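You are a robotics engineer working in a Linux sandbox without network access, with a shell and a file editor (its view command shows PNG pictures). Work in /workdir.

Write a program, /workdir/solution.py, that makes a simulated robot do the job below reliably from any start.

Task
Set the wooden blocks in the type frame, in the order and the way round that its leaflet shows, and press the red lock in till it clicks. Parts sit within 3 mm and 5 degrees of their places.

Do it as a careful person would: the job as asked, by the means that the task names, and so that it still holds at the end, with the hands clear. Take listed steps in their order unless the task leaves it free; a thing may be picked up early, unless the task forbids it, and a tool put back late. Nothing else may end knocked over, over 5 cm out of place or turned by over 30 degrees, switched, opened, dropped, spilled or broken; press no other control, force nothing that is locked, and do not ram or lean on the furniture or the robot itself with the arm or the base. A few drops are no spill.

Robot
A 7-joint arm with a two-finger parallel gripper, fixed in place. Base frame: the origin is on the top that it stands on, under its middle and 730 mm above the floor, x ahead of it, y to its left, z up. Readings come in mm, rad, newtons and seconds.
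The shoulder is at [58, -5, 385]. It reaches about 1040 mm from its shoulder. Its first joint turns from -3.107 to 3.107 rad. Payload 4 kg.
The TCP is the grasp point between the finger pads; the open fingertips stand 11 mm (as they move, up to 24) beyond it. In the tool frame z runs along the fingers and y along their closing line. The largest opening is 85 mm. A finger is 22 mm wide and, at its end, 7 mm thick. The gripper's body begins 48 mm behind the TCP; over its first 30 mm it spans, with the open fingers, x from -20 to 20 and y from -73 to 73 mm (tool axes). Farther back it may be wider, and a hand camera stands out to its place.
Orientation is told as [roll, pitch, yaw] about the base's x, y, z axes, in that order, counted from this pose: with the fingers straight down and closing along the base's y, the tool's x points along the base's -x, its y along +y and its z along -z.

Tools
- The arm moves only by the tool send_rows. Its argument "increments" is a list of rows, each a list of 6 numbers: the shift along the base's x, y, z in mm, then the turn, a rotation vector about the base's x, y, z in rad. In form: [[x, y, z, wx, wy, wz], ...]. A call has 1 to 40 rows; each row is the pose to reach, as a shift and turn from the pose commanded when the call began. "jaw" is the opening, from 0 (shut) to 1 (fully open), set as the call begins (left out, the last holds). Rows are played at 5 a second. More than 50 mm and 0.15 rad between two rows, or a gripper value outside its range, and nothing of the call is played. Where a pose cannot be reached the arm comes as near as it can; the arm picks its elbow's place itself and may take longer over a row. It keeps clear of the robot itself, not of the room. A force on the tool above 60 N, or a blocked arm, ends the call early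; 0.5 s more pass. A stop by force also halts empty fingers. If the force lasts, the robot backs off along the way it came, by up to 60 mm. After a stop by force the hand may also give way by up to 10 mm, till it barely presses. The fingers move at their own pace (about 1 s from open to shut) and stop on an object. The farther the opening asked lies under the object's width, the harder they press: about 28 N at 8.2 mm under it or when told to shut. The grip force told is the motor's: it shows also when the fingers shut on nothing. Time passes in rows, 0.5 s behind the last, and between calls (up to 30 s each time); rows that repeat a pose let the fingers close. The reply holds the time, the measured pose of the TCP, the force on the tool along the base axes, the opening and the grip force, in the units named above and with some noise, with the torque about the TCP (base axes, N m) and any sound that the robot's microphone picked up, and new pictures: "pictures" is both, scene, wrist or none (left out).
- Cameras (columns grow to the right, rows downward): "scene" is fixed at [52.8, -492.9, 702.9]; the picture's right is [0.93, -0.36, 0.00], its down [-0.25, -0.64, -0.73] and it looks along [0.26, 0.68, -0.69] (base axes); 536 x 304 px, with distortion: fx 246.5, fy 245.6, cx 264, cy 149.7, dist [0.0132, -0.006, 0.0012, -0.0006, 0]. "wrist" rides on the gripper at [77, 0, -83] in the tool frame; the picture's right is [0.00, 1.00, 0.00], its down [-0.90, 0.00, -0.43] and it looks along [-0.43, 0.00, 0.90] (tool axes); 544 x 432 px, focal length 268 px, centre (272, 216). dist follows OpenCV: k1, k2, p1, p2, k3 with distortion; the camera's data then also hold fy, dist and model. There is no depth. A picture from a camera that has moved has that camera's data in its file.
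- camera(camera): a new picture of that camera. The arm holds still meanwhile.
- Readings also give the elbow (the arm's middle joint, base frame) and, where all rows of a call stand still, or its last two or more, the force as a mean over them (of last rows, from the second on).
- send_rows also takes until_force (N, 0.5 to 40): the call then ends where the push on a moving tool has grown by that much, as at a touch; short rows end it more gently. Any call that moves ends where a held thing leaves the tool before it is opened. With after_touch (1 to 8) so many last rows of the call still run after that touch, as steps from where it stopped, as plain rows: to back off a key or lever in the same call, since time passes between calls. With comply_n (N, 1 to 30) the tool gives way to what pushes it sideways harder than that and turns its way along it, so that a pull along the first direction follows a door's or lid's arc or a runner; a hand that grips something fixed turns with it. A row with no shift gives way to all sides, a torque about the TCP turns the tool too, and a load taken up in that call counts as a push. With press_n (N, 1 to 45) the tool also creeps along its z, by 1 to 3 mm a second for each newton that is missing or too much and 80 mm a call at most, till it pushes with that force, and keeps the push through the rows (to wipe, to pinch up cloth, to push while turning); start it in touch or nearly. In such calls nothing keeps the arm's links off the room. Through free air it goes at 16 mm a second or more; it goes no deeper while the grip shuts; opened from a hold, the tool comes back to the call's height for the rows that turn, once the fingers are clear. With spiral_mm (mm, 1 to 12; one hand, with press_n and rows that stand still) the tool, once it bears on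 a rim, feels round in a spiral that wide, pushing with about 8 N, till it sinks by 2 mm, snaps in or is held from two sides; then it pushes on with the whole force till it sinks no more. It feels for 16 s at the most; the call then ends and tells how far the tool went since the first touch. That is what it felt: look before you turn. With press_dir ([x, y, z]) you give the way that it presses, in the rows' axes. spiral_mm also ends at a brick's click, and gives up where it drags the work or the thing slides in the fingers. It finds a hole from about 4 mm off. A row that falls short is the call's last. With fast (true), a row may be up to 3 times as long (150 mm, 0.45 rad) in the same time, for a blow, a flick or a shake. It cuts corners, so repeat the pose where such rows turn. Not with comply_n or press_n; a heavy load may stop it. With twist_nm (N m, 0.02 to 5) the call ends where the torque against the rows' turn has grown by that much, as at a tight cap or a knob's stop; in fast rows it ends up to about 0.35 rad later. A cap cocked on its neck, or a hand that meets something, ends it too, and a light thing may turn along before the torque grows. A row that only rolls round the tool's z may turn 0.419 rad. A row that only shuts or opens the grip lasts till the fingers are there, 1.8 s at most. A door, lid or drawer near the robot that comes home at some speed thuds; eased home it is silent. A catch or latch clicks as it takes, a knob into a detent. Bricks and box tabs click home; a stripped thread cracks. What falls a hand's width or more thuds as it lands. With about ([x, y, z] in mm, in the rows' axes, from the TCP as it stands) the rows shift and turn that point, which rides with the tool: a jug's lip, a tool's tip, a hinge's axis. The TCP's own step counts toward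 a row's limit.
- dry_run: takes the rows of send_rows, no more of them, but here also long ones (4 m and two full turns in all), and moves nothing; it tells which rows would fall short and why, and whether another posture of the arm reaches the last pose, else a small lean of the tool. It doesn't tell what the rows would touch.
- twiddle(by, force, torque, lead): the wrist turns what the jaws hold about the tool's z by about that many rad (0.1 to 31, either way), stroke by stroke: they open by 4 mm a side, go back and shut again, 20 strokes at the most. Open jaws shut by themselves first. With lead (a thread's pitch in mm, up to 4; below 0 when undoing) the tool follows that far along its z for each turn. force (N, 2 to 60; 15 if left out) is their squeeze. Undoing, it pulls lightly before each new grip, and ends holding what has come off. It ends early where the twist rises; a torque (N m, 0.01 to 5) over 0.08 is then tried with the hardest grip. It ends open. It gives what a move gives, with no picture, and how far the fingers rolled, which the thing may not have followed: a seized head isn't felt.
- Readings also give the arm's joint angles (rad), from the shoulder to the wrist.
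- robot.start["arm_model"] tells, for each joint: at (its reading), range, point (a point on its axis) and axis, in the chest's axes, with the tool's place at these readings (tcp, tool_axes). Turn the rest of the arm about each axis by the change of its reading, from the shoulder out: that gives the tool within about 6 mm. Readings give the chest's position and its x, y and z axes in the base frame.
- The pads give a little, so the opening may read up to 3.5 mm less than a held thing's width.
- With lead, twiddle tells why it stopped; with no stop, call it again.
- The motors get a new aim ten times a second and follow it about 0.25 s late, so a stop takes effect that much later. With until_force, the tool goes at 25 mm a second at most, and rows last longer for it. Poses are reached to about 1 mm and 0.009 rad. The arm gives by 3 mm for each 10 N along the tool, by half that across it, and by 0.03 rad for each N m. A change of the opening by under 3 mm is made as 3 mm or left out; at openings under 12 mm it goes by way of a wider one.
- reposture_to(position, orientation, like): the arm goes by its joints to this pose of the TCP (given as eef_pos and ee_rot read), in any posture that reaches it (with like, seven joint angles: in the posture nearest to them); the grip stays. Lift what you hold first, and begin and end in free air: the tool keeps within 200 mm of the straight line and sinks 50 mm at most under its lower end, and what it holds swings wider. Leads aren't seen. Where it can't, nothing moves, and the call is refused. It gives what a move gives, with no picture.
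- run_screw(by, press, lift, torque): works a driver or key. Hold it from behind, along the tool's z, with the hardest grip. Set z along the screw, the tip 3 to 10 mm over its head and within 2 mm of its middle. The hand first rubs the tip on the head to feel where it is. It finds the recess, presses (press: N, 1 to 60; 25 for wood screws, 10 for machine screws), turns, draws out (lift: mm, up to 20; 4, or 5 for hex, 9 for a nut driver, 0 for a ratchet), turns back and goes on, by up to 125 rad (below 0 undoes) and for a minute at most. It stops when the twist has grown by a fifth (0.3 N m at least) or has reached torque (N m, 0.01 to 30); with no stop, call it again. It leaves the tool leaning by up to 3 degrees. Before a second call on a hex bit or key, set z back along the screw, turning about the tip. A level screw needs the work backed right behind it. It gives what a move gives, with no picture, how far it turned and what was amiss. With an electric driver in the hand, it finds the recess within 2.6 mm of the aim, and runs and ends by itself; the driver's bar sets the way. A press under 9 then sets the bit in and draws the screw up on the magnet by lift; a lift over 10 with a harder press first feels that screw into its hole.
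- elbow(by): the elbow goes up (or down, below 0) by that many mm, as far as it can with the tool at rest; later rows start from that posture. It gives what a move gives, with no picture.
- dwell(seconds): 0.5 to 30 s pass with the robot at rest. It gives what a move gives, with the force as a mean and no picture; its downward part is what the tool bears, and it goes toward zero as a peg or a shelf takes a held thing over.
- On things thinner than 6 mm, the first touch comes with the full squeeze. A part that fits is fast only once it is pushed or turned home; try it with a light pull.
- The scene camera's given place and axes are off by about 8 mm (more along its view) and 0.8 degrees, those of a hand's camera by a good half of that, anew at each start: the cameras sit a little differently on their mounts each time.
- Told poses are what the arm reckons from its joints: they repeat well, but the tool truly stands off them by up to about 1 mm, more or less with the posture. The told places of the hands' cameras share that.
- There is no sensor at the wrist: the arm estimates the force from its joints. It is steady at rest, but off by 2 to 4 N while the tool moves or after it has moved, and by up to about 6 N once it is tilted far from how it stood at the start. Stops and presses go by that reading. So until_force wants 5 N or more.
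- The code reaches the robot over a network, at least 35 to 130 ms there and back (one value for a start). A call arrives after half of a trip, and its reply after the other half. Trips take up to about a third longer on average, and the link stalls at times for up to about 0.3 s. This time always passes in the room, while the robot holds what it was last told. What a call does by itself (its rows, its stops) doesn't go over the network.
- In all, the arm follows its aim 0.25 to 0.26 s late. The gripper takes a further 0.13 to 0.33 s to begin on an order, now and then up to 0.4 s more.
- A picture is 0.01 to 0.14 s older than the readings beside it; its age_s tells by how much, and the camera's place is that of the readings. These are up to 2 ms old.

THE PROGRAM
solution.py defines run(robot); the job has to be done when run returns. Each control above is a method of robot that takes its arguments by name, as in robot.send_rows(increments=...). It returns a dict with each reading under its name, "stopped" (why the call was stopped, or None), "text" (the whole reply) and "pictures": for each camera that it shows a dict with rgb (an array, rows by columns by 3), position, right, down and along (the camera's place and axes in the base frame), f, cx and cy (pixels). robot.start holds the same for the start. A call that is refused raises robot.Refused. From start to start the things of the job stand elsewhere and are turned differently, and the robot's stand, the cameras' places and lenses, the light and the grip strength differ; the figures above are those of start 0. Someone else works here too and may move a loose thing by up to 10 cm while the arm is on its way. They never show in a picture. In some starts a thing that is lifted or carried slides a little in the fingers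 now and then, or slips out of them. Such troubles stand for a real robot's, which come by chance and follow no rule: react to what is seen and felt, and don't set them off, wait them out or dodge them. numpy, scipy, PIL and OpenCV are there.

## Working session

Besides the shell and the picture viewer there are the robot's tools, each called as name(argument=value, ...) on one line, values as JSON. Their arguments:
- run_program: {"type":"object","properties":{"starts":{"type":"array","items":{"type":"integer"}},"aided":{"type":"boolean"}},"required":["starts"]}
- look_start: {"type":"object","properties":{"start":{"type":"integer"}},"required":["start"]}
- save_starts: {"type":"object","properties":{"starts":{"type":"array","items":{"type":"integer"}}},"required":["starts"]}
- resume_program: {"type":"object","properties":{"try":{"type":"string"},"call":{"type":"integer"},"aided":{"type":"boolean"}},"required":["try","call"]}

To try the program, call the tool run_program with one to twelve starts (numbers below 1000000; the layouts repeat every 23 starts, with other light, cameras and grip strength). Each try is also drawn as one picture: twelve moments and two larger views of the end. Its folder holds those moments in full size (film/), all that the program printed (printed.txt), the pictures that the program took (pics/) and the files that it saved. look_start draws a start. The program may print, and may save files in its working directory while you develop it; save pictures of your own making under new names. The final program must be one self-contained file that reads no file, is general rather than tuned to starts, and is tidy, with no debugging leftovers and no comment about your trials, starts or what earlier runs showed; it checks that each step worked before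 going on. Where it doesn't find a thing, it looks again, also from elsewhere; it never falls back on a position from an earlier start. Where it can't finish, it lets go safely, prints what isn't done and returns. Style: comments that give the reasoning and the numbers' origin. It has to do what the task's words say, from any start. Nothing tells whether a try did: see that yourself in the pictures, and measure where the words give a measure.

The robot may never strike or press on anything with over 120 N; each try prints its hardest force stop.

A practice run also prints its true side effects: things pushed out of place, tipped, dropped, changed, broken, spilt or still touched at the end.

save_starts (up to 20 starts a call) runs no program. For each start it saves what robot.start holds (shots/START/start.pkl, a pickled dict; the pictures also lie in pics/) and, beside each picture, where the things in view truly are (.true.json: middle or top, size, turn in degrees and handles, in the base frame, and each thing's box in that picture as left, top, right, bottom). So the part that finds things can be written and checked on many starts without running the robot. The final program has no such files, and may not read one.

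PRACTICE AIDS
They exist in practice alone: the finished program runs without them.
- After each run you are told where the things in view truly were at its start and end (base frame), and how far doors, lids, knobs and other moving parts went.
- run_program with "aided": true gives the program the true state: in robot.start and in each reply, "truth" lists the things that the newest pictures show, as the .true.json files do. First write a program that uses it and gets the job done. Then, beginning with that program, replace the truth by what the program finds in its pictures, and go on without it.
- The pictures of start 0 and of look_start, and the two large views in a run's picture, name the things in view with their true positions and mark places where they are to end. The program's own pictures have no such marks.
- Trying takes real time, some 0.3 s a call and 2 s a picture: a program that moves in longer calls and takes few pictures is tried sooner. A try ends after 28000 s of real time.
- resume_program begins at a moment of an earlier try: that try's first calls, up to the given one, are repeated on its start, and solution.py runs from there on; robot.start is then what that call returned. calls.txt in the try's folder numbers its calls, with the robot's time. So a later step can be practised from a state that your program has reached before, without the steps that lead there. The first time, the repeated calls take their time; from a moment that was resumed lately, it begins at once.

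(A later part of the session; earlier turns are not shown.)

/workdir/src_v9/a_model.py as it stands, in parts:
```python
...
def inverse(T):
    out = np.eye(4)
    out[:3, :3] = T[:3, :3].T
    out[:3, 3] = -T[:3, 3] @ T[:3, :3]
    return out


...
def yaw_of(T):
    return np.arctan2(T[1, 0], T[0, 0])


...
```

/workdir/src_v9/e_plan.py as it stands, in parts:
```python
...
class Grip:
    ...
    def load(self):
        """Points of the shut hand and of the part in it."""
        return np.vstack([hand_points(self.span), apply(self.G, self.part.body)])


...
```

run_program(starts=[1012,1013,1014,1015,1016,1017,1018,1019,1020,1021,1022,1023])

```text
start 1012: the program ran to its end; ended at 443 s after 272 calls; force stops 0; side effects: none; picture: runs/040_start1012/film.png
truly, at the start (base frame, mm): drop block middle [492.0, 72.0, 12.0], turned 168.0 degrees; letter t block middle [320.0, 199.0, 12.0], turned -72.0 degrees; letter n block middle [663.0, 216.0, 12.0], turned -72.0 degrees; letter i block middle [174.0, -27.0, 12.0], turned 149.0 degrees; letter r block middle [612.0, 288.0, 12.0], turned -18.0 degrees; letter p block middle [302.0, -189.0, 12.0], turned -27.0 degrees; leaf block middle [342.0, -25.0, 12.0], turned -105.0 degrees; red lock middle [396.0, 66.0, 10.0], turned -51.0 degrees
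truly, at the end (base frame, mm): drop block middle [254.0, 21.0, 20.0], turned 45.0 degrees; letter t block middle [275.0, 41.0, 20.0], turned 45.0 degrees; letter n block middle [300.0, 66.0, 20.0], turned 45.0 degrees; letter i block middle [321.0, 87.0, 20.0], turned -135.0 degrees; letter r block middle [340.0, 107.0, 20.0], turned 45.0 degrees; letter p block middle [366.0, 132.0, 20.0], turned 45.0 degrees; leaf block middle [393.0, 160.0, 20.0], turned 45.0 degrees; red lock middle [419.0, 185.0, 18.0], turned -135.0 degrees; type leaflet middle [230.0, 339.0, 133.0], turned 56.0 degrees; scrap tray middle [651.0, 417.0, 13.0], turned 45.0 degrees

start 1013: the program ran to its end; ended at 302 s after 171 calls; force stops 0; side effects: none; picture: runs/040_start1013/film.png
truly, at the start (base frame, mm): drop block middle [390.0, 298.0, 12.0], turned -31.0 degrees; letter t block middle [460.0, 83.0, 12.0], turned -42.0 degrees; letter n block middle [462.0, -28.0, 12.0], turned -131.0 degrees; letter i block middle [173.0, -25.0, 12.0], turned 20.0 degrees; letter r block middle [354.0, -3.0, 12.0], turned -61.0 degrees; letter p block middle [236.0, -176.0, 12.0], turned -96.0 degrees; leaf block middle [567.0, 137.0, 12.0], turned -3.0 degrees; red lock middle [285.0, -60.0, 10.0], turned 49.0 degrees
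truly, at the end (base frame, mm): drop block middle [254.0, 21.0, 20.0], turned 45.0 degrees; letter t block middle [275.0, 42.0, 20.0], turned 45.0 degrees; letter n block middle [300.0, 67.0, 20.0], turned -135.0 degrees; letter i block middle [322.0, 88.0, 20.0], turned 45.0 degrees; letter r block middle [341.0, 108.0, 20.0], turned 45.0 degrees; letter p block middle [366.0, 133.0, 20.0], turned 45.0 degrees; leaf block middle [394.0, 161.0, 20.0], turned 45.0 degrees; red lock middle [419.0, 185.0, 18.0], turned 45.0 degrees; type leaflet middle [163.0, 408.0, 133.0], turned 41.0 degrees; scrap tray middle [650.0, 417.0, 13.0], turned 45.0 degrees
truly, parts that move: kit box inner wall turns from 90 (shut) to 0 (open) degrees: 0 at the start, 0 to 0 on the way, 0 at the end; kit box wall top turns from 90 (shut) to 0 (open) degrees: -0 at the start, -0 to -0 on the way, -0 at the end; kit box left front ear turns from 90 (shut) to 0 (open) degrees: -0 at the start, -0 to -0 on the way, -0 at the end; kit box front wall turns from 90 (shut) to 0 (open) degrees: -0 at the start, -0 to -0 on the way, -0 at the end

start 1014: the program ran to its end; ended at 382 s after 210 calls; force stops 0; side effects: none; picture: runs/040_start1014/film.png
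truly, at the start (base frame, mm): drop block middle [644.0, -277.0, 12.0], turned -115.0 degrees; letter t block middle [478.0, -304.0, 12.0], turned -136.0 degrees; letter n block middle [241.0, -295.0, 12.0], turned -161.0 degrees; letter i block middle [396.0, -290.0, 12.0], turned 86.0 degrees; letter r block middle [631.0, -166.0, 12.0], turned -147.0 degrees; letter p block middle [297.0, -95.0, 12.0], turned 126.0 degrees; leaf block middle [184.0, -376.0, 12.0], turned 139.0 degrees; red lock middle [546.0, -103.0, 10.0], turned 27.0 degrees; type leaflet middle [432.0, 70.0, 133.0], turned -4.0 degrees; scrap tray middle [805.0, -215.0, 13.0], turned 0.0 degrees
truly, at the end (base frame, mm): drop block middle [244.0, -215.0, 20.0], turned 0.0 degrees; letter t block middle [274.0, -215.0, 20.0], turned 0.0 degrees; letter n block middle [309.0, -215.0, 20.0], turned 0.0 degrees; letter i block middle [339.0, -215.0, 20.0], turned 180.0 degrees; letter r block middle [367.0, -215.0, 20.0], turned 0.0 degrees; letter p block middle [403.0, -215.0, 20.0], turned 0.0 degrees; leaf block middle [442.0, -215.0, 20.0], turned 0.0 degrees; red lock middle [477.0, -215.0, 18.0], turned 0.0 degrees; type leaflet middle [432.0, 70.0, 133.0], turned -4.0 degrees; scrap tray middle [805.0, -215.0, 13.0], turned 0.0 degrees

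start 1015: the program ran to its end; ended at 279 s after 169 calls; force stops 0; side effects: none; picture: runs/040_start1015/film.png
truly, at the start (base frame, mm): drop block middle [358.0, 434.0, 12.0], turned -107.0 degrees; letter t block middle [93.0, 319.0, 12.0], turned 85.0 degrees; letter n block middle [183.0, 452.0, 12.0], turned 132.0 degrees; letter i block middle [585.0, 315.0, 12.0], turned -43.0 degrees; letter r block middle [468.0, 182.0, 12.0], turned -139.0 degrees; letter p block middle [571.0, 477.0, 12.0], turned -126.0 degrees; leaf block middle [475.0, 484.0, 12.0], turned 122.0 degrees; red lock middle [282.0, 404.0, 10.0], turned 67.0 degrees; type leaflet middle [454.0, 16.0, 133.0], turned -175.0 degrees
truly, at the end (base frame, mm): drop block middle [456.0, 315.0, 20.0], turned -180.0 degrees; letter t block middle [426.0, 315.0, 20.0], turned 180.0 degrees; letter n block middle [391.0, 315.0, 20.0], turned 0.0 degrees; letter i block middle [361.0, 315.0, 20.0], turned 0.0 degrees; letter r block middle [333.0, 315.0, 20.0], turned 180.0 degrees; letter p block middle [298.0, 315.0, 20.0], turned 180.0 degrees; leaf block middle [258.0, 315.0, 20.0], turned 180.0 degrees; red lock middle [223.0, 315.0, 18.0], turned 0.0 degrees; scrap tray middle [-105.0, 315.0, 13.0], turned 180.0 degrees; type leaflet middle [454.0, 16.0, 133.0], turned -175.0 degrees

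start 1016: the program ran to its end; ended at 332 s after 192 calls; force stops 0; side effects: none; picture: runs/040_start1016/film.png
truly, at the start (base frame, mm): drop block middle [599.0, 73.0, 12.0], turned 82.0 degrees; letter t block middle [556.0, 180.0, 12.0], turned 65.0 degrees; letter n block middle [356.0, 156.0, 12.0], turned -51.0 degrees; letter i block middle [247.0, -68.0, 12.0], turned -114.0 degrees; letter r block middle [473.0, 319.0, 12.0], turned 94.0 degrees; letter p block middle [477.0, 67.0, 12.0], turned -84.0 degrees; leaf block middle [461.0, -85.0, 12.0], turned 142.0 degrees; red lock middle [592.0, 243.0, 10.0], turned -140.0 degrees; type leaflet middle [252.0, 314.0, 133.0], turned 48.0 degrees; scrap tray middle [686.0, 382.0, 13.0], turned 45.0 degrees
truly, at the end (base frame, mm): drop block middle [289.0, -14.0, 20.0], turned 45.0 degrees; letter t block middle [310.0, 6.0, 20.0], turned 45.0 degrees; letter n block middle [335.0, 31.0, 20.0], turned 45.0 degrees; letter i block middle [356.0, 52.0, 20.0], turned -135.0 degrees; letter r block middle [375.0, 72.0, 20.0], turned 45.0 degrees; letter p block middle [401.0, 97.0, 20.0], turned 45.0 degrees; leaf block middle [429.0, 125.0, 20.0], turned 45.0 degrees; red lock middle [454.0, 150.0, 18.0], turned -135.0 degrees; type leaflet middle [252.0, 314.0, 133.0], turned 48.0 degrees; scrap tray middle [686.0, 382.0, 13.0], turned 45.0 degrees

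start 1017: the program ran to its end; ended at 343 s after 195 calls; force stops 0; side effects: none; picture: runs/040_start1017/film.png
truly, at the start (base frame, mm): drop block middle [703.0, 283.0, 12.0], turned -144.0 degrees; letter t block middle [390.0, 351.0, 12.0], turned -73.0 degrees; letter n block middle [426.0, 98.0, 12.0], turned -47.0 degrees; letter i block middle [197.0, 95.0, 12.0], turned -102.0 degrees; letter r block middle [582.0, 105.0, 12.0], turned -136.0 degrees; letter p block middle [505.0, 90.0, 12.0], turned 47.0 degrees; leaf block middle [247.0, 184.0, 12.0], turned -111.0 degrees; red lock middle [619.0, 347.0, 10.0], turned -138.0 degrees
truly, at the end (base frame, mm): drop block middle [289.0, 56.0, 20.0], turned 45.0 degrees; letter t block middle [310.0, 77.0, 20.0], turned 45.0 degrees; letter n block middle [335.0, 102.0, 20.0], turned 45.0 degrees; letter i block middle [356.0, 123.0, 20.0], turned -135.0 degrees; letter r block middle [376.0, 143.0, 20.0], turned 45.0 degrees; letter p block middle [401.0, 168.0, 20.0], turned 45.0 degrees; leaf block middle [429.0, 196.0, 20.0], turned 45.0 degrees; red lock middle [454.0, 221.0, 18.0], turned -135.0 degrees; type leaflet middle [204.0, 465.0, 133.0], turned 40.0 degrees; scrap tray middle [686.0, 453.0, 13.0], turned 45.0 degrees

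start 1018: the program ran to its end; ended at 367 s after 201 calls; force stops 0; side effects: none; picture: runs/040_start1018/film.png
truly, at the start (base frame, mm): drop block middle [192.0, 439.0, 12.0], turned 78.0 degrees; letter t block middle [375.0, 413.0, 12.0], turned -157.0 degrees; letter n block middle [367.0, 570.0, 12.0], turned -162.0 degrees; letter i block middle [331.0, 91.0, 12.0], turned -66.0 degrees; letter r block middle [113.0, 393.0, 12.0], turned -158.0 degrees; letter p block middle [188.0, 94.0, 12.0], turned 74.0 degrees; leaf block middle [420.0, 269.0, 12.0], turned 155.0 degrees; red lock middle [456.0, 543.0, 10.0], turned 144.0 degrees; type leaflet middle [-66.0, 641.0, 134.0], turned 83.0 degrees
truly, at the end (base frame, mm): drop block middle [265.0, 194.0, 20.0], turned 90.0 degrees; letter t block middle [265.0, 224.0, 20.0], turned 91.0 degrees; letter n block middle [265.0, 259.0, 20.0], turned -89.0 degrees; letter i block middle [265.0, 289.0, 20.0], turned 91.0 degrees; letter r block middle [265.0, 317.0, 20.0], turned 91.0 degrees; letter p block middle [265.0, 353.0, 20.0], turned 90.0 degrees; leaf block middle [265.0, 392.0, 20.0], turned 90.0 degrees; red lock middle [265.0, 427.0, 18.0], turned -90.0 degrees; scrap tray middle [265.0, 755.0, 13.0], turned 90.0 degrees; type leaflet middle [-66.0, 641.0, 134.0], turned 83.0 degrees

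start 1019: the program ran to its end; ended at 403 s after 231 calls; force stops 0; side effects: none; picture: runs/040_start1019/film.png
truly, at the start (base frame, mm): drop block middle [581.0, 2.0, 12.0], turned -48.0 degrees; letter t block middle [471.0, 472.0, 12.0], turned -149.0 degrees; letter n block middle [720.0, 144.0, 12.0], turned 150.0 degrees; letter i block middle [261.0, -56.0, 12.0], turned -60.0 degrees; letter r block middle [570.0, 78.0, 12.0], turned -50.0 degrees; letter p block middle [179.0, -17.0, 12.0], turned -141.0 degrees; leaf block middle [431.0, -51.0, 12.0], turned -176.0 degrees; red lock middle [580.0, 299.0, 10.0], turned 120.0 degrees; type leaflet middle [309.0, 233.0, 133.0], turned 46.0 degrees
truly, at the end (base frame, mm): drop block middle [325.0, 21.0, 20.0], turned 45.0 degrees; letter t block middle [345.0, 42.0, 20.0], turned 45.0 degrees; letter n block middle [371.0, 67.0, 20.0], turned -135.0 degrees; letter i block middle [391.0, 88.0, 20.0], turned 45.0 degrees; letter r block middle [412.0, 107.0, 20.0], turned 45.0 degrees; letter p block middle [436.0, 133.0, 20.0], turned 45.0 degrees; leaf block middle [464.0, 160.0, 20.0], turned 45.0 degrees; red lock middle [489.0, 185.0, 18.0], turned -135.0 degrees; type leaflet middle [309.0, 233.0, 133.0], turned 46.0 degrees; scrap tray middle [721.0, 417.0, 13.0], turned 45.0 degrees
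truly, parts that move: kit box inner wall turns from 90 (shut) to 0 (open) degrees: 0 at the start, 0 to 0 on the way, 0 at the end; kit box wall top turns from 90 (shut) to 0 (open) degrees: -0 at the start, -0 to -0 on the way, -0 at the end; kit box left front ear turns from 90 (shut) to 0 (open) degrees: -0 at the start, -0 to -0 on the way, -0 at the end; kit box front wall turns from 90 (shut) to 0 (open) degrees: -0 at the start, -0 to -0 on the way, -0 at the end

start 1020: the program ran to its end; ended at 266 s after 156 calls; force stops 0; side effects: none; picture: runs/040_start1020/film.png
truly, at the start (base frame, mm): drop block middle [285.0, 439.0, 12.0], turned -92.0 degrees; letter t block middle [34.0, 499.0, 12.0], turned -88.0 degrees; letter n block middle [200.0, 477.0, 12.0], turned -55.0 degrees; letter i block middle [291.0, 193.0, 12.0], turned -54.0 degrees; letter r block middle [484.0, 181.0, 12.0], turned 16.0 degrees; letter p block middle [589.0, 481.0, 12.0], turned -115.0 degrees; leaf block middle [386.0, 422.0, 12.0], turned 18.0 degrees; red lock middle [95.0, 276.0, 10.0], turned 81.0 degrees; type leaflet middle [466.0, 35.0, 133.0], turned 180.0 degrees
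truly, at the end (base frame, mm): drop block middle [456.0, 315.0, 20.0], turned 180.0 degrees; letter t block middle [427.0, 315.0, 20.0], turned -180.0 degrees; letter n block middle [391.0, 315.0, 20.0], turned -180.0 degrees; letter i block middle [362.0, 315.0, 20.0], turned 0.0 degrees; letter r block middle [334.0, 315.0, 20.0], turned -180.0 degrees; letter p block middle [298.0, 315.0, 20.0], turned -180.0 degrees; leaf block middle [258.0, 315.0, 20.0], turned 180.0 degrees; red lock middle [223.0, 315.0, 18.0], turned 0.0 degrees; scrap tray middle [-105.0, 315.0, 13.0], turned 180.0 degrees; type leaflet middle [466.0, 35.0, 133.0], turned 180.0 degrees
truly, parts that move: kit box inner wall turns from 90 (shut) to 0 (open) degrees: 0 at the start, 0 to 0 on the way, 0 at the end; kit box left front ear turns from 90 (shut) to 0 (open) degrees: -0 at the start, -0 to -0 on the way, -0 at the end; kit box front wall turns from 90 (shut) to 0 (open) degrees: -0 at the start, -0 to -0 on the way, -0 at the end

start 1021: the program ran to its end; ended at 295 s after 168 calls; force stops 0; side effects: none; picture: runs/040_start1021/film.png
truly, at the start (base frame, mm): drop block middle [218.0, 402.0, 12.0], turned 94.0 degrees; letter t block middle [79.0, 436.0, 12.0], turned 164.0 degrees; letter n block middle [416.0, 405.0, 12.0], turned 171.0 degrees; letter i block middle [306.0, 435.0, 12.0], turned 118.0 degrees; letter r block middle [303.0, 198.0, 12.0], turned 100.0 degrees; letter p block middle [380.0, 197.0, 12.0], turned 22.0 degrees; leaf block middle [634.0, 419.0, 12.0], turned -72.0 degrees; red lock middle [197.0, 461.0, 10.0], turned -84.0 degrees; type leaflet middle [450.0, 31.0, 133.0], turned 174.0 degrees
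truly, at the end (base frame, mm): drop block middle [455.0, 315.0, 20.0], turned 180.0 degrees; letter t block middle [427.0, 315.0, 20.0], turned 180.0 degrees; letter n block middle [391.0, 315.0, 20.0], turned 180.0 degrees; letter i block middle [361.0, 315.0, 20.0], turned 0.0 degrees; letter r block middle [333.0, 315.0, 20.0], turned -180.0 degrees; letter p block middle [298.0, 315.0, 20.0], turned 180.0 degrees; leaf block middle [259.0, 315.0, 20.0], turned -180.0 degrees; red lock middle [223.0, 315.0, 18.0], turned -180.0 degrees; scrap tray middle [-105.0, 315.0, 13.0], turned 180.0 degrees; type leaflet middle [450.0, 31.0, 133.0], turned 174.0 degrees
truly, parts that move: kit box inner wall turns from 90 (shut) to 0 (open) degrees: 0 at the start, 0 to 0 on the way, 0 at the end; kit box wall top turns from 90 (shut) to 0 (open) degrees: -0 at the start, -0 to -0 on the way, -0 at the end; kit box left front ear turns from 90 (shut) to 0 (open) degrees: -0 at the start, -0 to -0 on the way, -0 at the end; kit box front wall turns from 90 (shut) to 0 (open) degrees: -0 at the start, -0 to -0 on the way, -0 at the end

start 1022: the program ran to its end; ended at 320 s after 188 calls; force stops 0; side effects: none; picture: runs/040_start1022/film.png
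truly, at the start (base frame, mm): drop block middle [634.0, 129.0, 12.0], turned -165.0 degrees; letter t block middle [512.0, 91.0, 12.0], turned -89.0 degrees; letter n block middle [556.0, 14.0, 12.0], turned 10.0 degrees; letter i block middle [179.0, 81.0, 12.0], turned -79.0 degrees; letter r block middle [509.0, 367.0, 12.0], turned -65.0 degrees; letter p block middle [414.0, -50.0, 12.0], turned 21.0 degrees; leaf block middle [446.0, 13.0, 12.0], turned -135.0 degrees; red lock middle [303.0, 169.0, 10.0], turned -174.0 degrees
truly, at the end (base frame, mm): drop block middle [289.0, -14.0, 20.0], turned 45.0 degrees; letter t block middle [310.0, 7.0, 20.0], turned 45.0 degrees; letter n block middle [336.0, 31.0, 20.0], turned 45.0 degrees; letter i block middle [356.0, 53.0, 20.0], turned -135.0 degrees; letter r block middle [377.0, 72.0, 20.0], turned 45.0 degrees; letter p block middle [402.0, 97.0, 20.0], turned 45.0 degrees; leaf block middle [429.0, 125.0, 20.0], turned 45.0 degrees; red lock middle [454.0, 150.0, 18.0], turned -135.0 degrees; type leaflet middle [224.0, 316.0, 133.0], turned 54.0 degrees; scrap tray middle [686.0, 382.0, 13.0], turned 45.0 degrees

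start 1023: the program ran to its end; ended at 342 s after 180 calls; force stops 0; side effects: none; picture: runs/040_start1023/film.png
truly, at the start (base frame, mm): drop block middle [595.0, 392.0, 12.0], turned 25.0 degrees; letter t block middle [707.0, 275.0, 12.0], turned 66.0 degrees; letter n block middle [561.0, 12.0, 12.0], turned -89.0 degrees; letter i block middle [289.0, 151.0, 12.0], turned 33.0 degrees; letter r block middle [602.0, 232.0, 12.0], turned 116.0 degrees; letter p block middle [391.0, -157.0, 12.0], turned 120.0 degrees; leaf block middle [452.0, -43.0, 12.0], turned -36.0 degrees; red lock middle [591.0, 87.0, 10.0], turned 175.0 degrees
truly, at the end (base frame, mm): drop block middle [325.0, 21.0, 20.0], turned 45.0 degrees; letter t block middle [346.0, 41.0, 20.0], turned 45.0 degrees; letter n block middle [370.0, 67.0, 20.0], turned 45.0 degrees; letter i block middle [391.0, 88.0, 20.0], turned 45.0 degrees; letter r block middle [412.0, 107.0, 20.0], turned 45.0 degrees; letter p block middle [437.0, 132.0, 20.0], turned 45.0 degrees; leaf block middle [465.0, 161.0, 20.0], turned 45.0 degrees; red lock middle [489.0, 185.0, 18.0], turned -135.0 degrees; type leaflet middle [276.0, 388.0, 133.0], turned 39.0 degrees; scrap tray middle [721.0, 417.0, 13.0], turned 45.0 degrees
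```

run_program(starts=[1024,1025,1026,1027,1028,1029,1030,1031,1032,1033,1034])

```text
start 1024: the program ran to its end; ended at 365 s after 202 calls; force stops 0; side effects: none; picture: runs/041_start1024/film.png
truly, at the start (base frame, mm): drop block middle [658.0, 211.0, 12.0], turned -135.0 degrees; letter t block middle [583.0, 149.0, 12.0], turned 12.0 degrees; letter n block middle [583.0, 262.0, 12.0], turned 50.0 degrees; letter i block middle [382.0, -8.0, 12.0], turned 150.0 degrees; letter r block middle [502.0, 333.0, 12.0], turned -76.0 degrees; letter p block middle [402.0, -132.0, 12.0], turned 179.0 degrees; leaf block middle [374.0, 246.0, 12.0], turned -116.0 degrees; red lock middle [484.0, -25.0, 10.0], turned 103.0 degrees; type leaflet middle [290.0, 399.0, 133.0], turned 48.0 degrees
truly, at the end (base frame, mm): drop block middle [325.0, 21.0, 20.0], turned 45.0 degrees; letter t block middle [345.0, 41.0, 20.0], turned 45.0 degrees; letter n block middle [370.0, 67.0, 20.0], turned 45.0 degrees; letter i block middle [391.0, 88.0, 20.0], turned -135.0 degrees; letter r block middle [411.0, 107.0, 20.0], turned 45.0 degrees; letter p block middle [437.0, 133.0, 20.0], turned 45.0 degrees; leaf block middle [465.0, 161.0, 20.0], turned 45.0 degrees; red lock middle [489.0, 185.0, 18.0], turned -135.0 degrees; type leaflet middle [290.0, 399.0, 133.0], turned 48.0 degrees; scrap tray middle [721.0, 417.0, 13.0], turned 45.0 degrees

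start 1025: the program ran to its end; ended at 382 s after 213 calls; force stops 0; side effects: none; picture: runs/041_start1025/film.png
truly, at the start (base frame, mm): drop block middle [435.0, 322.0, 12.0], turned 54.0 degrees; letter t block middle [553.0, 372.0, 12.0], turned -95.0 degrees; letter n block middle [352.0, 255.0, 12.0], turned 95.0 degrees; letter i block middle [240.0, -16.0, 12.0], turned -93.0 degrees; letter r block middle [481.0, 130.0, 12.0], turned -35.0 degrees; letter p block middle [190.0, -88.0, 12.0], turned -83.0 degrees; leaf block middle [416.0, 3.0, 12.0], turned 101.0 degrees; red lock middle [571.0, 203.0, 10.0], turned 3.0 degrees
truly, at the end (base frame, mm): drop block middle [290.0, 56.0, 20.0], turned 45.0 degrees; letter t block middle [310.0, 77.0, 20.0], turned 44.0 degrees; letter n block middle [336.0, 102.0, 20.0], turned 45.0 degrees; letter i block middle [356.0, 123.0, 20.0], turned -135.0 degrees; letter r block middle [376.0, 143.0, 20.0], turned 45.0 degrees; letter p block middle [401.0, 168.0, 20.0], turned 45.0 degrees; leaf block middle [429.0, 196.0, 20.0], turned 45.0 degrees; red lock middle [454.0, 221.0, 18.0], turned 45.0 degrees; type leaflet middle [220.0, 342.0, 133.0], turned 57.0 degrees; scrap tray middle [686.0, 453.0, 13.0], turned 45.0 degrees
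truly, parts that move: kit box inner wall turns from 90 (shut) to 0 (open) degrees: 0 at the start, 0 to 0 on the way, 0 at the end; kit box wall top turns from 90 (shut) to 0 (open) degrees: -0 at the start, -0 to -0 on the way, -0 at the end; kit box front wall turns from 90 (shut) to 0 (open) degrees: -0 at the start, -0 to -0 on the way, -0 at the end; kit box left front ear turns from 90 (shut) to 0 (open) degrees: -0 at the start, -0 to -0 on the way, -0 at the end

start 1026: the program ran to its end; ended at 375 s after 217 calls; force stops 0; side effects: none; picture: runs/041_start1026/film.png
truly, at the start (base frame, mm): drop block middle [598.0, -89.0, 12.0], turned -5.0 degrees; letter t block middle [274.0, -112.0, 12.0], turned -171.0 degrees; letter n block middle [388.0, -303.0, 12.0], turned -111.0 degrees; letter i block middle [109.0, -252.0, 12.0], turned 137.0 degrees; letter r block middle [509.0, -107.0, 12.0], turned 145.0 degrees; letter p block middle [176.0, -83.0, 12.0], turned 48.0 degrees; leaf block middle [145.0, -344.0, 12.0], turned 46.0 degrees; red lock middle [477.0, -345.0, 10.0], turned 160.0 degrees; type leaflet middle [413.0, 91.0, 133.0], turned -2.0 degrees
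truly, at the end (base frame, mm): drop block middle [244.0, -215.0, 20.0], turned 0.0 degrees; letter t block middle [273.0, -215.0, 20.0], turned 0.0 degrees; letter n block middle [309.0, -215.0, 20.0], turned 0.0 degrees; letter i block middle [338.0, -215.0, 20.0], turned 180.0 degrees; letter r block middle [366.0, -215.0, 20.0], turned 0.0 degrees; letter p block middle [402.0, -215.0, 20.0], turned 0.0 degrees; leaf block middle [442.0, -215.0, 20.0], turned 0.0 degrees; red lock middle [477.0, -215.0, 18.0], turned 180.0 degrees; type leaflet middle [413.0, 91.0, 133.0], turned -2.0 degrees; scrap tray middle [805.0, -215.0, 13.0], turned 0.0 degrees
truly, parts that move: kit box inner wall turns from 90 (shut) to 0 (open) degrees: 0 at the start, 0 to 0 on the way, 0 at the end; kit box wall top turns from 90 (shut) to 0 (open) degrees: -0 at the start, -0 to -0 on the way, -0 at the end; kit box front wall turns from 90 (shut) to 0 (open) degrees: -0 at the start, -0 to -0 on the way, -0 at the end; kit box left front ear turns from 90 (shut) to 0 (open) degrees: -0 at the start, -0 to -0 on the way, -0 at the end

start 1027: the program ran to its end; ended at 332 s after 186 calls; force stops 0; side effects: none; picture: runs/041_start1027/film.png
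truly, at the start (base frame, mm): drop block middle [629.0, 160.0, 12.0], turned 146.0 degrees; letter t block middle [576.0, 397.0, 12.0], turned 75.0 degrees; letter n block middle [500.0, 79.0, 12.0], turned 49.0 degrees; letter i block middle [348.0, -15.0, 12.0], turned -81.0 degrees; letter r block middle [505.0, -19.0, 12.0], turned -43.0 degrees; letter p block middle [274.0, 180.0, 12.0], turned -145.0 degrees; leaf block middle [296.0, -93.0, 12.0], turned 93.0 degrees; red lock middle [466.0, 340.0, 10.0], turned -151.0 degrees; type leaflet middle [221.0, 332.0, 133.0], turned 54.0 degrees; scrap tray middle [686.0, 453.0, 13.0], turned 45.0 degrees
truly, at the end (base frame, mm): drop block middle [289.0, 56.0, 20.0], turned 45.0 degrees; letter t block middle [310.0, 76.0, 20.0], turned 45.0 degrees; letter n block middle [336.0, 102.0, 20.0], turned 45.0 degrees; letter i block middle [356.0, 123.0, 20.0], turned 45.0 degrees; letter r block middle [376.0, 143.0, 20.0], turned 45.0 degrees; letter p block middle [401.0, 168.0, 20.0], turned 45.0 degrees; leaf block middle [429.0, 195.0, 20.0], turned 45.0 degrees; red lock middle [454.0, 221.0, 18.0], turned -135.0 degrees; type leaflet middle [221.0, 332.0, 133.0], turned 54.0 degrees; scrap tray middle [686.0, 453.0, 13.0], turned 45.0 degrees
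truly, parts that move: kit box inner wall turns from 90 (shut) to 0 (open) degrees: 0 at the start, 0 to 0 on the way, 0 at the end; kit box wall top turns from 90 (shut) to 0 (open) degrees: -0 at the start, -0 to -0 on the way, -0 at the end

start 1028: the program ran to its end; ended at 361 s after 178 calls; force stops 0; side effects: none; picture: runs/041_start1028/film.png
truly, at the start (base frame, mm): drop block middle [632.0, -323.0, 12.0], turned 179.0 degrees; letter t block middle [452.0, -346.0, 12.0], turned 78.0 degrees; letter n block middle [320.0, -143.0, 12.0], turned 76.0 degrees; letter i block middle [77.0, -368.0, 12.0], turned -61.0 degrees; letter r block middle [157.0, -230.0, 12.0], turned -153.0 degrees; letter p block middle [323.0, -342.0, 12.0], turned 101.0 degrees; leaf block middle [174.0, -315.0, 12.0], turned -3.0 degrees; red lock middle [565.0, -106.0, 10.0], turned 13.0 degrees
truly, at the end (base frame, mm): drop block middle [245.0, -215.0, 20.0], turned 0.0 degrees; letter t block middle [274.0, -215.0, 20.0], turned 0.0 degrees; letter n block middle [309.0, -215.0, 20.0], turned 180.0 degrees; letter i block middle [339.0, -215.0, 20.0], turned 0.0 degrees; letter r block middle [367.0, -215.0, 20.0], turned 0.0 degrees; letter p block middle [403.0, -216.0, 20.0], turned 0.0 degrees; leaf block middle [442.0, -215.0, 20.0], turned 0.0 degrees; red lock middle [477.0, -215.0, 18.0], turned 0.0 degrees; type leaflet middle [384.0, 78.0, 133.0], turned 7.0 degrees; scrap tray middle [805.0, -215.0, 13.0], turned 0.0 degrees
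truly, parts that move: kit box inner wall turns from 90 (shut) to 0 (open) degrees: 0 at the start, 0 to 0 on the way, 0 at the end; kit box wall top turns from 90 (shut) to 0 (open) degrees: -0 at the start, -0 to -0 on the way, -0 at the end; kit box left front ear turns from 90 (shut) to 0 (open) degrees: -0 at the start, -0 to -0 on the way, -0 at the end; kit box front wall turns from 90 (shut) to 0 (open) degrees: -0 at the start, -0 to -0 on the way, -0 at the end

start 1029: the program ran to its end; ended at 276 s after 156 calls; force stops 0; side effects: none; picture: runs/041_start1029/film.png
truly, at the start (base frame, mm): drop block middle [418.0, -400.0, 12.0], turned -122.0 degrees; letter t block middle [338.0, -300.0, 12.0], turned 137.0 degrees; letter n block middle [276.0, -394.0, 12.0], turned -4.0 degrees; letter i block middle [437.0, -104.0, 12.0], turned -32.0 degrees; letter r block middle [658.0, -213.0, 12.0], turned 0.0 degrees; letter p block middle [248.0, -290.0, 12.0], turned -18.0 degrees; leaf block middle [52.0, -303.0, 12.0], turned 20.0 degrees; red lock middle [543.0, -91.0, 10.0], turned -6.0 degrees; blue ink middle [-65.0, -335.0, 14.0], turned 20.0 degrees
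truly, at the end (base frame, mm): drop block middle [244.0, -215.0, 20.0], turned 0.0 degrees; letter t block middle [273.0, -215.0, 20.0], turned 0.0 degrees; letter n block middle [309.0, -215.0, 20.0], turned 0.0 degrees; letter i block middle [338.0, -215.0, 20.0], turned 0.0 degrees; letter r block middle [366.0, -215.0, 20.0], turned 0.0 degrees; letter p block middle [402.0, -215.0, 20.0], turned 0.0 degrees; leaf block middle [442.0, -215.0, 20.0], turned 0.0 degrees; red lock middle [477.0, -215.0, 18.0], turned 0.0 degrees; type leaflet middle [429.0, 87.0, 133.0], turned -10.0 degrees; scrap tray middle [805.0, -215.0, 13.0], turned 0.0 degrees
truly, parts that move: kit box inner wall turns from 90 (shut) to 0 (open) degrees: 0 at the start, 0 to 0 on the way, 0 at the end; kit box wall top turns from 90 (shut) to 0 (open) degrees: -0 at the start, -0 to -0 on the way, -0 at the end; kit box left front ear turns from 90 (shut) to 0 (open) degrees: -0 at the start, -0 to -0 on the way, -0 at the end; kit box front wall turns from 90 (shut) to 0 (open) degrees: -0 at the start, -0 to -0 on the way, -0 at the end

start 1030: the program ran to its end; ended at 293 s after 157 calls; force stops 0; side effects: none; picture: runs/041_start1030/film.png
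truly, at the start (base frame, mm): drop block middle [485.0, 140.0, 12.0], turned 50.0 degrees; letter t block middle [415.0, 274.0, 12.0], turned -105.0 degrees; letter n block middle [342.0, -126.0, 12.0], turned 25.0 degrees; letter i block middle [467.0, 43.0, 12.0], turned 178.0 degrees; letter r block middle [487.0, 390.0, 12.0], turned 21.0 degrees; letter p block middle [406.0, -32.0, 12.0], turned 82.0 degrees; leaf block middle [292.0, 224.0, 12.0], turned 54.0 degrees; red lock middle [585.0, 311.0, 10.0], turned 145.0 degrees
truly, at the end (base frame, mm): drop block middle [254.0, 21.0, 20.0], turned 45.0 degrees; letter t block middle [275.0, 41.0, 20.0], turned 45.0 degrees; letter n block middle [301.0, 67.0, 20.0], turned 45.0 degrees; letter i block middle [321.0, 88.0, 20.0], turned -135.0 degrees; letter r block middle [341.0, 108.0, 20.0], turned 45.0 degrees; letter p block middle [366.0, 133.0, 20.0], turned 45.0 degrees; leaf block middle [394.0, 161.0, 20.0], turned 45.0 degrees; red lock middle [419.0, 185.0, 18.0], turned -135.0 degrees; scrap tray middle [650.0, 417.0, 13.0], turned 45.0 degrees; type leaflet middle [172.0, 460.0, 133.0], turned 45.0 degrees

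start 1031: the program ran to its end; ended at 547 s after 267 calls; force stops 0; side effects: none; picture: runs/041_start1031/film.png
truly, at the start (base frame, mm): drop block middle [366.0, 445.0, 12.0], turned -26.0 degrees; letter t block middle [41.0, 343.0, 12.0], turned 22.0 degrees; letter n block middle [276.0, 130.0, 12.0], turned 140.0 degrees; letter i block middle [-103.0, 178.0, 12.0], turned 41.0 degrees; letter r block middle [222.0, 468.0, 12.0], turned -150.0 degrees; letter p block middle [146.0, 156.0, 12.0], turned 55.0 degrees; leaf block middle [335.0, 258.0, 12.0], turned 154.0 degrees; red lock middle [395.0, 371.0, 10.0], turned -165.0 degrees
truly, at the end (base frame, mm): drop block middle [42.0, 162.0, 20.0], turned 45.0 degrees; letter t block middle [62.0, 183.0, 20.0], turned 45.0 degrees; letter n block middle [88.0, 208.0, 20.0], turned -135.0 degrees; letter i block middle [108.0, 229.0, 20.0], turned -135.0 degrees; letter r block middle [128.0, 248.0, 20.0], turned 45.0 degrees; letter p block middle [153.0, 274.0, 20.0], turned 45.0 degrees; leaf block middle [182.0, 302.0, 20.0], turned 45.0 degrees; red lock middle [206.0, 327.0, 18.0], turned -135.0 degrees; scrap tray middle [438.0, 559.0, 13.0], turned 45.0 degrees; type leaflet middle [-162.0, 401.0, 133.0], turned 52.0 degrees
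truly, parts that move: kit box inner wall turns from 90 (shut) to 0 (open) degrees: 0 at the start, 0 to 0 on the way, 0 at the end; kit box wall top turns from 90 (shut) to 0 (open) degrees: -0 at the start, -0 to -0 on the way, -0 at the end

start 1032: the program ran to its end; ended at 325 s after 177 calls; force stops 0; side effects: none; picture: runs/041_start1032/film.png
truly, at the start (base frame, mm): drop block middle [637.0, -259.0, 12.0], turned 149.0 degrees; letter t block middle [619.0, -174.0, 12.0], turned -61.0 degrees; letter n block middle [447.0, -343.0, 12.0], turned -61.0 degrees; letter i block middle [298.0, -145.0, 12.0], turned -119.0 degrees; letter r block middle [376.0, -69.0, 12.0], turned 147.0 degrees; letter p block middle [162.0, -151.0, 12.0], turned -139.0 degrees; leaf block middle [273.0, -351.0, 12.0], turned 77.0 degrees; red lock middle [563.0, -379.0, 10.0], turned -67.0 degrees; type leaflet middle [438.0, 89.0, 133.0], turned 1.0 degrees; scrap tray middle [805.0, -215.0, 13.0], turned 0.0 degrees
truly, at the end (base frame, mm): drop block middle [244.0, -215.0, 20.0], turned 0.0 degrees; letter t block middle [274.0, -215.0, 20.0], turned 0.0 degrees; letter n block middle [309.0, -215.0, 20.0], turned 0.0 degrees; letter i block middle [339.0, -215.0, 20.0], turned 180.0 degrees; letter r block middle [367.0, -215.0, 20.0], turned 0.0 degrees; letter p block middle [402.0, -215.0, 20.0], turned 0.0 degrees; leaf block middle [442.0, -215.0, 20.0], turned 0.0 degrees; red lock middle [477.0, -215.0, 18.0], turned 0.0 degrees; type leaflet middle [438.0, 89.0, 133.0], turned 1.0 degrees; scrap tray middle [805.0, -215.0, 13.0], turned 0.0 degrees
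truly, parts that move: kit box inner wall turns from 90 (shut) to 0 (open) degrees: 0 at the start, 0 to 0 on the way, 0 at the end; kit box wall top turns from 90 (shut) to 0 (open) degrees: -0 at the start, -0 to -0 on the way, -0 at the end

start 1033: the program ran to its end; ended at 342 s after 185 calls; force stops 0; side effects: none; picture: runs/041_start1033/film.png
truly, at the start (base frame, mm): drop block middle [526.0, -331.0, 12.0], turned 35.0 degrees; letter t block middle [397.0, -152.0, 12.0], turned 94.0 degrees; letter n block middle [281.0, -122.0, 12.0], turned -72.0 degrees; letter i block middle [143.0, -228.0, 12.0], turned 119.0 degrees; letter r block middle [417.0, -319.0, 12.0], turned 139.0 degrees; letter p block middle [488.0, -124.0, 12.0], turned 37.0 degrees; leaf block middle [97.0, -347.0, 12.0], turned -48.0 degrees; red lock middle [652.0, -131.0, 10.0], turned 89.0 degrees; blue ink middle [-65.0, -335.0, 14.0], turned 20.0 degrees; green tape middle [-80.0, -245.0, 10.0], turned 0.0 degrees
truly, at the end (base frame, mm): drop block middle [245.0, -215.0, 20.0], turned 0.0 degrees; letter t block middle [274.0, -216.0, 20.0], turned 0.0 degrees; letter n block middle [310.0, -215.0, 20.0], turned 0.0 degrees; letter i block middle [339.0, -215.0, 20.0], turned 180.0 degrees; letter r block middle [367.0, -215.0, 20.0], turned 0.0 degrees; letter p block middle [403.0, -215.0, 20.0], turned 0.0 degrees; leaf block middle [442.0, -215.0, 20.0], turned 0.0 degrees; red lock middle [477.0, -215.0, 18.0], turned 180.0 degrees; type leaflet middle [374.0, 97.0, 133.0], turned 8.0 degrees; scrap tray middle [805.0, -215.0, 13.0], turned 0.0 degrees
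truly, parts that move: kit box inner wall turns from 90 (shut) to 0 (open) degrees: 0 at the start, 0 to 0 on the way, 0 at the end; kit box wall top turns from 90 (shut) to 0 (open) degrees: -0 at the start, -0 to -0 on the way, -0 at the end; kit box front wall turns from 90 (shut) to 0 (open) degrees: -0 at the start, -0 to -0 on the way, -0 at the end

start 1034: the program ran to its end; ended at 311 s after 171 calls; force stops 0; side effects: none; picture: runs/041_start1034/film.png
truly, at the start (base frame, mm): drop block middle [669.0, -323.0, 12.0], turned -12.0 degrees; letter t block middle [678.0, -22.0, 12.0], turned 137.0 degrees; letter n block middle [286.0, -386.0, 12.0], turned -101.0 degrees; letter i block middle [112.0, -367.0, 12.0], turned 117.0 degrees; letter r block middle [431.0, -109.0, 12.0], turned 73.0 degrees; letter p block middle [290.0, -115.0, 12.0], turned 19.0 degrees; leaf block middle [81.0, -300.0, 12.0], turned 99.0 degrees; red lock middle [388.0, -384.0, 10.0], turned -27.0 degrees
truly, at the end (base frame, mm): drop block middle [244.0, -215.0, 20.0], turned 0.0 degrees; letter t block middle [273.0, -215.0, 20.0], turned 0.0 degrees; letter n block middle [309.0, -215.0, 20.0], turned 0.0 degrees; letter i block middle [338.0, -215.0, 20.0], turned -180.0 degrees; letter r block middle [367.0, -215.0, 20.0], turned 0.0 degrees; letter p block middle [402.0, -215.0, 20.0], turned 0.0 degrees; leaf block middle [441.0, -215.0, 20.0], turned 0.0 degrees; red lock middle [477.0, -215.0, 18.0], turned 0.0 degrees; type leaflet middle [369.0, 98.0, 133.0], turned 6.0 degrees; scrap tray middle [805.0, -215.0, 13.0], turned 0.0 degrees
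```

```bash
cd /workdir; ls runs/040_start1012; sed -n '1,6p;40,52p' runs/040_start1012/calls.txt | cut -c1-260; cat runs/04[01]_*/printed.txt | head
```

```text
calls.txt
film
film.png
pics
printed.txt
solution.py
1 1.0 s send_rows
2 6.3 s elbow
3 9.2 s send_rows
4 9.3 s camera
5 11.3 s send_rows
6 13.1 s send_rows
40 99.7 s send_rows
41 100.9 s send_rows
42 102.2 s send_rows
43 104.4 s send_rows
44 104.5 s camera
45 106.5 s send_rows
46 107.2 s send_rows
47 109.7 s send_rows
48 111.3 s send_rows
49 112.6 s send_rows
50 113.6 s send_rows
51 113.6 s camera
52 118.9 s send_rows
```

```bash
cd /workdir; grep -l 'random\|rng' t*.py | tr '\n' ' '; echo; sed -n 41,70p dv.py; cat > t61.py <<'EOF'
from dv import *
import os
P=[]
for run in sorted(os.path.basename(p) for p in glob.glob('/workdir/runs/03[89]_*')):
    S=pickle.load(open(f'/workdir/runs/{run}/states.pkl','rb'))
    st=next(S[k] for k in sorted(S) if len(S[k]['parts'])>=7 and S[k]['frame'] is not None)
    F=S[max(S)]['frame']; Lf=inverse(F)@S[max(S)]['leaflet']; B=inverse(F)
    r=[np.hypot(*(T[:2,3]-(58,0))) for T in st['parts'].values()]
    print(int(run[-3:])%23,'frame',F[:2,3].round(),'%4.0f'%np.degrees(yaw_of(F)),'base in frame',B[:2,3].round(),'leaflet',Lf[:2,3].round(),'%3.0f'%np.degrees(yaw_of(Lf)),'r %.0f-%.0f'%(min(r),max(r)))
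    P+=[(B@T)[:2,3] for T in st['parts'].values()]
P=np.array(P); print(P.min(0),P.max(0))
EOF
timeout 200 python3 t61.py
```

```text
t30.py t48.py t53.py t54.py t55.py 
def job_at(run,i):
    """the job as it stood after call i, with the present code"""
    L=LOG(run); S=pickle.load(open(f'/workdir/runs/{run}/states.pkl','rb'))[i]
    job=Job(FakeRobot(L[0][2])); job.arm.read([r for n,k,r in L[:i+1] if n!='camera'][-1]); job.arm.aim=S['aim']; job.arm.mount=S['mount']
    job.room.furnish(S['frame'],S['leaflet']); job.parts.update({BY[n]:T for n,T in S['parts'].items()})
    job.room.seated={BY[n]:x for n,x in S['seated'].items()} if 'seated' in S else {p:0 for p,T in job.parts.items() if job.room.at_berth(p,T)}
    if S['held']: job.held=Grip(BY[S['held'][0]],S['held'][1],S['held'][1],14,0)
    job.L=L
    def view(k):
        arm=Arm(FakeRobot(L[0][2])); arm.mount=S['mount']; arm.read([r for n,_,r in L[:k+1] if n!='camera'][-1]); v=arm.view(L[k][2]); v.screens=job.room.screens; return v
    job.view=view
    return job
0 frame [335. 103.]   45 base in frame [-310.  164.] leaflet [119. 150.]  11 r 119-643
1 frame [336. 103.]   45 base in frame [-310.  164.] leaflet [ 98. 241.]  -4 r 117-528
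2 frame [ 360. -215.]   -0 base in frame [-360.  214.] leaflet [ 64. 190.]  -4 r 257-649
3 frame [339. 315.] -180 base in frame [339. 315.] leaflet [-115.  202.]   5 r 448-701
4 frame [371.  67.]   45 base in frame [-310.  215.] leaflet [105. 163.]   3 r 202-589
5 frame [371. 139.]   45 base in frame [-360.  165.] leaflet [103. 255.]  -5 r 168-706
6 frame [265. 310.]   90 base in frame [-310.  265.] leaflet [319. 238.]  -7 r 160-674
7 frame [406. 103.]   45 base in frame [-360.  214.] leaflet [33. 64.]   0 r 120-676
8 frame [340. 314.]  180 base in frame [340. 314.] leaflet [-141.  187.]  -1 r 278-716
9 frame [340. 315.]  180 base in frame [340. 315.] leaflet [-119.  187.]  -6 r 315-714
10 frame [371.  67.]   45 base in frame [-310.  215.] leaflet [ 84. 186.]   9 r 145-591
11 frame [406. 102.]   45 base in frame [-359.  215.] leaflet [108. 198.]  -6 r 276-707
12 frame [406. 103.]   45 base in frame [-360.  215.] leaflet [132. 196.]   3 r 324-638
13 frame [370. 138.]   45 base in frame [-359.  164.] leaflet [ 67. 160.]  12 r 156-619
14 frame [ 359. -215.]   -0 base in frame [-359.  214.] leaflet [ 59. 211.]  -2 r 142-547
15 frame [370. 139.]   45 base in frame [-360.  164.] leaflet [ 55. 149.]   9 r 257-653
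16 frame [ 360. -215.]   -0 base in frame [-360.  215.] leaflet [ 33. 198.]   7 r 250-660
17 frame [ 360. -215.]    0 base in frame [-359.  216.] leaflet [ 51. 208.] -11 r 301-638
18 frame [335. 103.]   45 base in frame [-310.  164.] leaflet [130. 271.]   0 r 311-612
19 frame [123. 243.]   45 base in frame [-259.  -84.] leaflet [-77. 219.]   7 r 177-541
20 frame [ 360. -215.]    0 base in frame [-360.  216.] leaflet [ 76. 208.]   1 r 184-635
21 frame [ 360. -215.]   -0 base in frame [-360.  215.] leaflet [ 39. 218.]   8 r 242-609
22 frame [ 360. -215.]    0 base in frame [-360.  215.] leaflet [ 17. 217.]   6 r 259-694
[-311.47 -207.31] [339.53 193.96]
```

```bash
cd /workdir; for f in t30 t48 t53 t54; do echo "== $f"; cut -c1-200 $f.py | head -32; done
```

```text
== t30
from dv import *
import re
out=pickle.load(open(sorted(glob.glob('runs/*start19/dry.pkl'))[-1],'rb'))
c=np.radians(52); LB=Leaflet.box(flat(-162+67*np.sin(c),401-67*np.cos(c),0,c))
def target(az,lean,side,p=np.array([-111,187,0.])):
    T=pose(p+(3+11*np.sin(lean))*Z,az*Z)@pose(turn=lean*Y)@pose(turn=np.pi*side*Z)@DOWN
    return T@pose(-22*Z)
why=set()
for side in (0,1):
    print('side',side,' (first short d / leaflet clr / bench clr)')
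    for az in (55,70,85,100,115,130):
        row=[]
        for lean in (25,35,45,55,65,75):
            r=out[side,az,lean]; m=re.search(r'\(row (\d+): ([^;]*)',r)
            P=apply(target(np.radians(az),np.radians(lean),side),hand_points(45))
            if m: why.add(m.group(2))
            row.append('%4s/%4.0f/%3.0f'%(90-5*(int(m.group(1))-2) if m else 'ok',LB.distance(P).min(),P[:,2].min()))
        print(az,' | '.join(row))
print(why)
print('model clearance at last allowed pose: plate(fingers,palm,camera) mast')
PL=Box(np.eye(4),(-89,-125,69),(121,215,101)); M=Post(-55,170,0,0,1200)
fine=lambda a,b: loft(3,a,b)
def dense(P):
    from scipy.spatial import ConvexHull
    h=ConvexHull(P,qhull_options='QJ'); w=np.random.default_rng(0).dirichlet((.4,.4,.4),300)
    return np.concatenate([w@P[s] for s in h.simplices])
fp=finger_pieces(45)
groups={'pad':np.vstack([dense(fp[i]) for i in (0,1,4,5)]),'link':np.vstack([dense(fp[i]) for i in (2,6)]),'body':np.vstack([dense(fp[i]) for i in (3,7)]),'palm':fine((-38,38,-45,45,-78),(-45,45,-45,4
for side in (0,1):
    for az in (55,70,85,100,115,130):
        for lean in (25,35,45,55,65):
            m=re.search(r'\(row (\d+): the arm would meet.*short by ([\d.]+)',out[side,az,lean])
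== t48
from dv import *
import importlib
j=job_at('034_start92',104); arm=j.arm; rng=np.random.default_rng(0); mx=0; ms=0
for i in range(2000):
    a,b=[np.r_[rng.uniform(-1.5,2.5),rng.uniform(150,650),rng.uniform(30,300),rng.uniform(-2.5,2.5),rng.uniform(-.9,.9,2)*rng.choice([0,.3,1])] for _ in range(2)]
    if i%2: b=a+(b-a)*rng.uniform(0,1,6)*rng.integers(0,2,6)
    assert abs(arm.polar(arm.from_polar(a))-a).max()<1e-6
    P=[arm.from_polar(a)]+arm.sweep([a,b],30); g=np.array([gap(p,q) for p,q in zip(P,P[1:])]); mx=max(mx,g[:,1].max()); ms=max(ms,g[:,0].max())
print(mx,ms)
exec(open('t46.py').read().split('D=[]')[0].split('import os')[1])
for n,k,r in j.L[96:124]:
    if n!='camera': print(np.array(info(arm,r)),arm.posture(arm.tool)[3],round(arm.slack(arm.tool),2),round(arm.strain(arm.tool),2))
== t53
from dv import *
j=job_at('034_start65',148); room=j.room; arm=j.arm
part=BY['I']; T=room.parts[part]=flat(-102.6,178.2,10.5,np.radians(41))
print(room.leaflet[:3,3],np.degrees(yaw_of(room.leaflet)),len(room.fixed))
def clr(tool,g):
    top=raised(tool,part,g.G)
    best=(1e9,)
    for share,width in ((0,g.opening),(0,g.span),(.3,g.opening),(1,g.opening)):
        H=hand_points(width); P=apply(blend(tool,top,share),H)
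        best=min(best,(P[:,2].min(),-1,share,()))
        for k in (0,1,3,4,10):
            d=room.fixed[k].distance(P); best=min(best,(d.min(),k,share,tuple(H[d.argmin()].round().tolist())))
    return best
rng=np.random.default_rng(0); R=[]
t=time.time()
while time.time()-t<200:
    if R and rng.random()<0.7:
        R.sort(key=lambda r:-r[0][0]); R=R[:400]
        ax,sg,p=R[int(rng.integers(min(len(R),60)))][1]; p=p+rng.normal(size=4)*(0.05,2,2,0.05)
    else:
        ax=int(rng.integers(2)); p=np.array([rng.uniform(-1,1),rng.uniform(-22,22),rng.uniform(-8,8),rng.uniform(-.7,.7)]); sg=int(rng.integers(2))
    p[3]=np.clip(p[3],-.7,.7) if ax==0 else np.clip(p[3],-.3,.3)
    spare=int(np.ceil((2*part.half[ax]*np.cos(p[3])+22*abs(np.sin(p[3]))*0-2*part.half[ax])+0))
    G=grips(part,T,(ax,),[p[0]],[p[1]],[p[2]],[28 if ax==0 else 22],p[3])
    if len(G)<2: continue
    g=G[sg]; tool=T@inverse(g.loose)
    if not arm.reaches(tool) or not arm.reaches(raised(tool,part,g.G)): continue
    own=part.box(T).distance(apply(tool,hand_points(g.opening))).min()
    if own<1: continue
    R.append((clr(tool,g),(ax,sg,p),own,arm.polar(tool),arm.strain(tool),g.cost))
R.sort(key=lambda r:-r[0][0])
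for r in R[:60:4]: print('%.1f'%r[0][0],r[0][1:],r[1],'own %.1f'%r[2],r[3],'%.2f %.0f'%r[4:])
== t54
from dv import *
j=job_at('034_start65',148); room=j.room; arm=j.arm
part=BY['I']; T=room.parts[part]=flat(-102.6,178.2,10.5,np.radians(41))
print(room.leaflet[:3,3],np.degrees(yaw_of(room.leaflet)),len(room.fixed))
def clr(tool,g):
    top=raised(tool,part,g.G)
    best=(1e9,)
    for share,width in ((0,g.opening),(0,g.span),(.3,g.opening),(1,g.opening)):
        H=hand_points(width); P=apply(blend(tool,top,share),H)
        best=min(best,(P[:,2].min(),-1,share,()))
        for k in (0,1,3,4,10):
            d=room.fixed[k].distance(P); best=min(best,(d.min(),k,share,tuple(H[d.argmin()].round().tolist())))
    return best
rng=np.random.default_rng(0); R=[]
t=time.time()
while time.time()-t<100:
    if R and rng.random()<0.7:
        R.sort(key=lambda r:-r[0][0]); R=R[:400]
        ax,sg,p=R[int(rng.integers(min(len(R),60)))][1]; p=p+rng.normal(size=4)*(0.05,2,2,0.05)
    else:
        ax=0; p=np.array([rng.uniform(-1,1),rng.uniform(-22,22),rng.uniform(-8,8),rng.uniform(-.7,.7)]); sg=int(rng.integers(2))
    p[3]=np.clip(p[3],-.7,.7) if ax==0 else np.clip(p[3],-.3,.3)
    spare=int(np.ceil((2*part.half[ax]*np.cos(p[3])+22*abs(np.sin(p[3]))*0-2*part.half[ax])+0))
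    G=grips(part,T,(ax,),[p[0]],[p[1]],[p[2]],[28 if ax==0 else 22],p[3])
    if len(G)<2: continue
    g=G[sg]; tool=T@inverse(g.loose)
    if not arm.reaches(tool) or not arm.reaches(raised(tool,part,g.G)): continue
    own=part.box(T).distance(apply(tool,hand_points(g.opening))).min()
    if own<1: continue
    R.append((clr(tool,g),(ax,sg,p),own,arm.polar(tool),arm.strain(tool),g.cost))
R.sort(key=lambda r:-r[0][0])
for r in R[:60:4]: print('%.1f'%r[0][0],r[0][1:],r[1],'own %.1f'%r[2],r[3],'%.2f %.0f'%r[4:])
```

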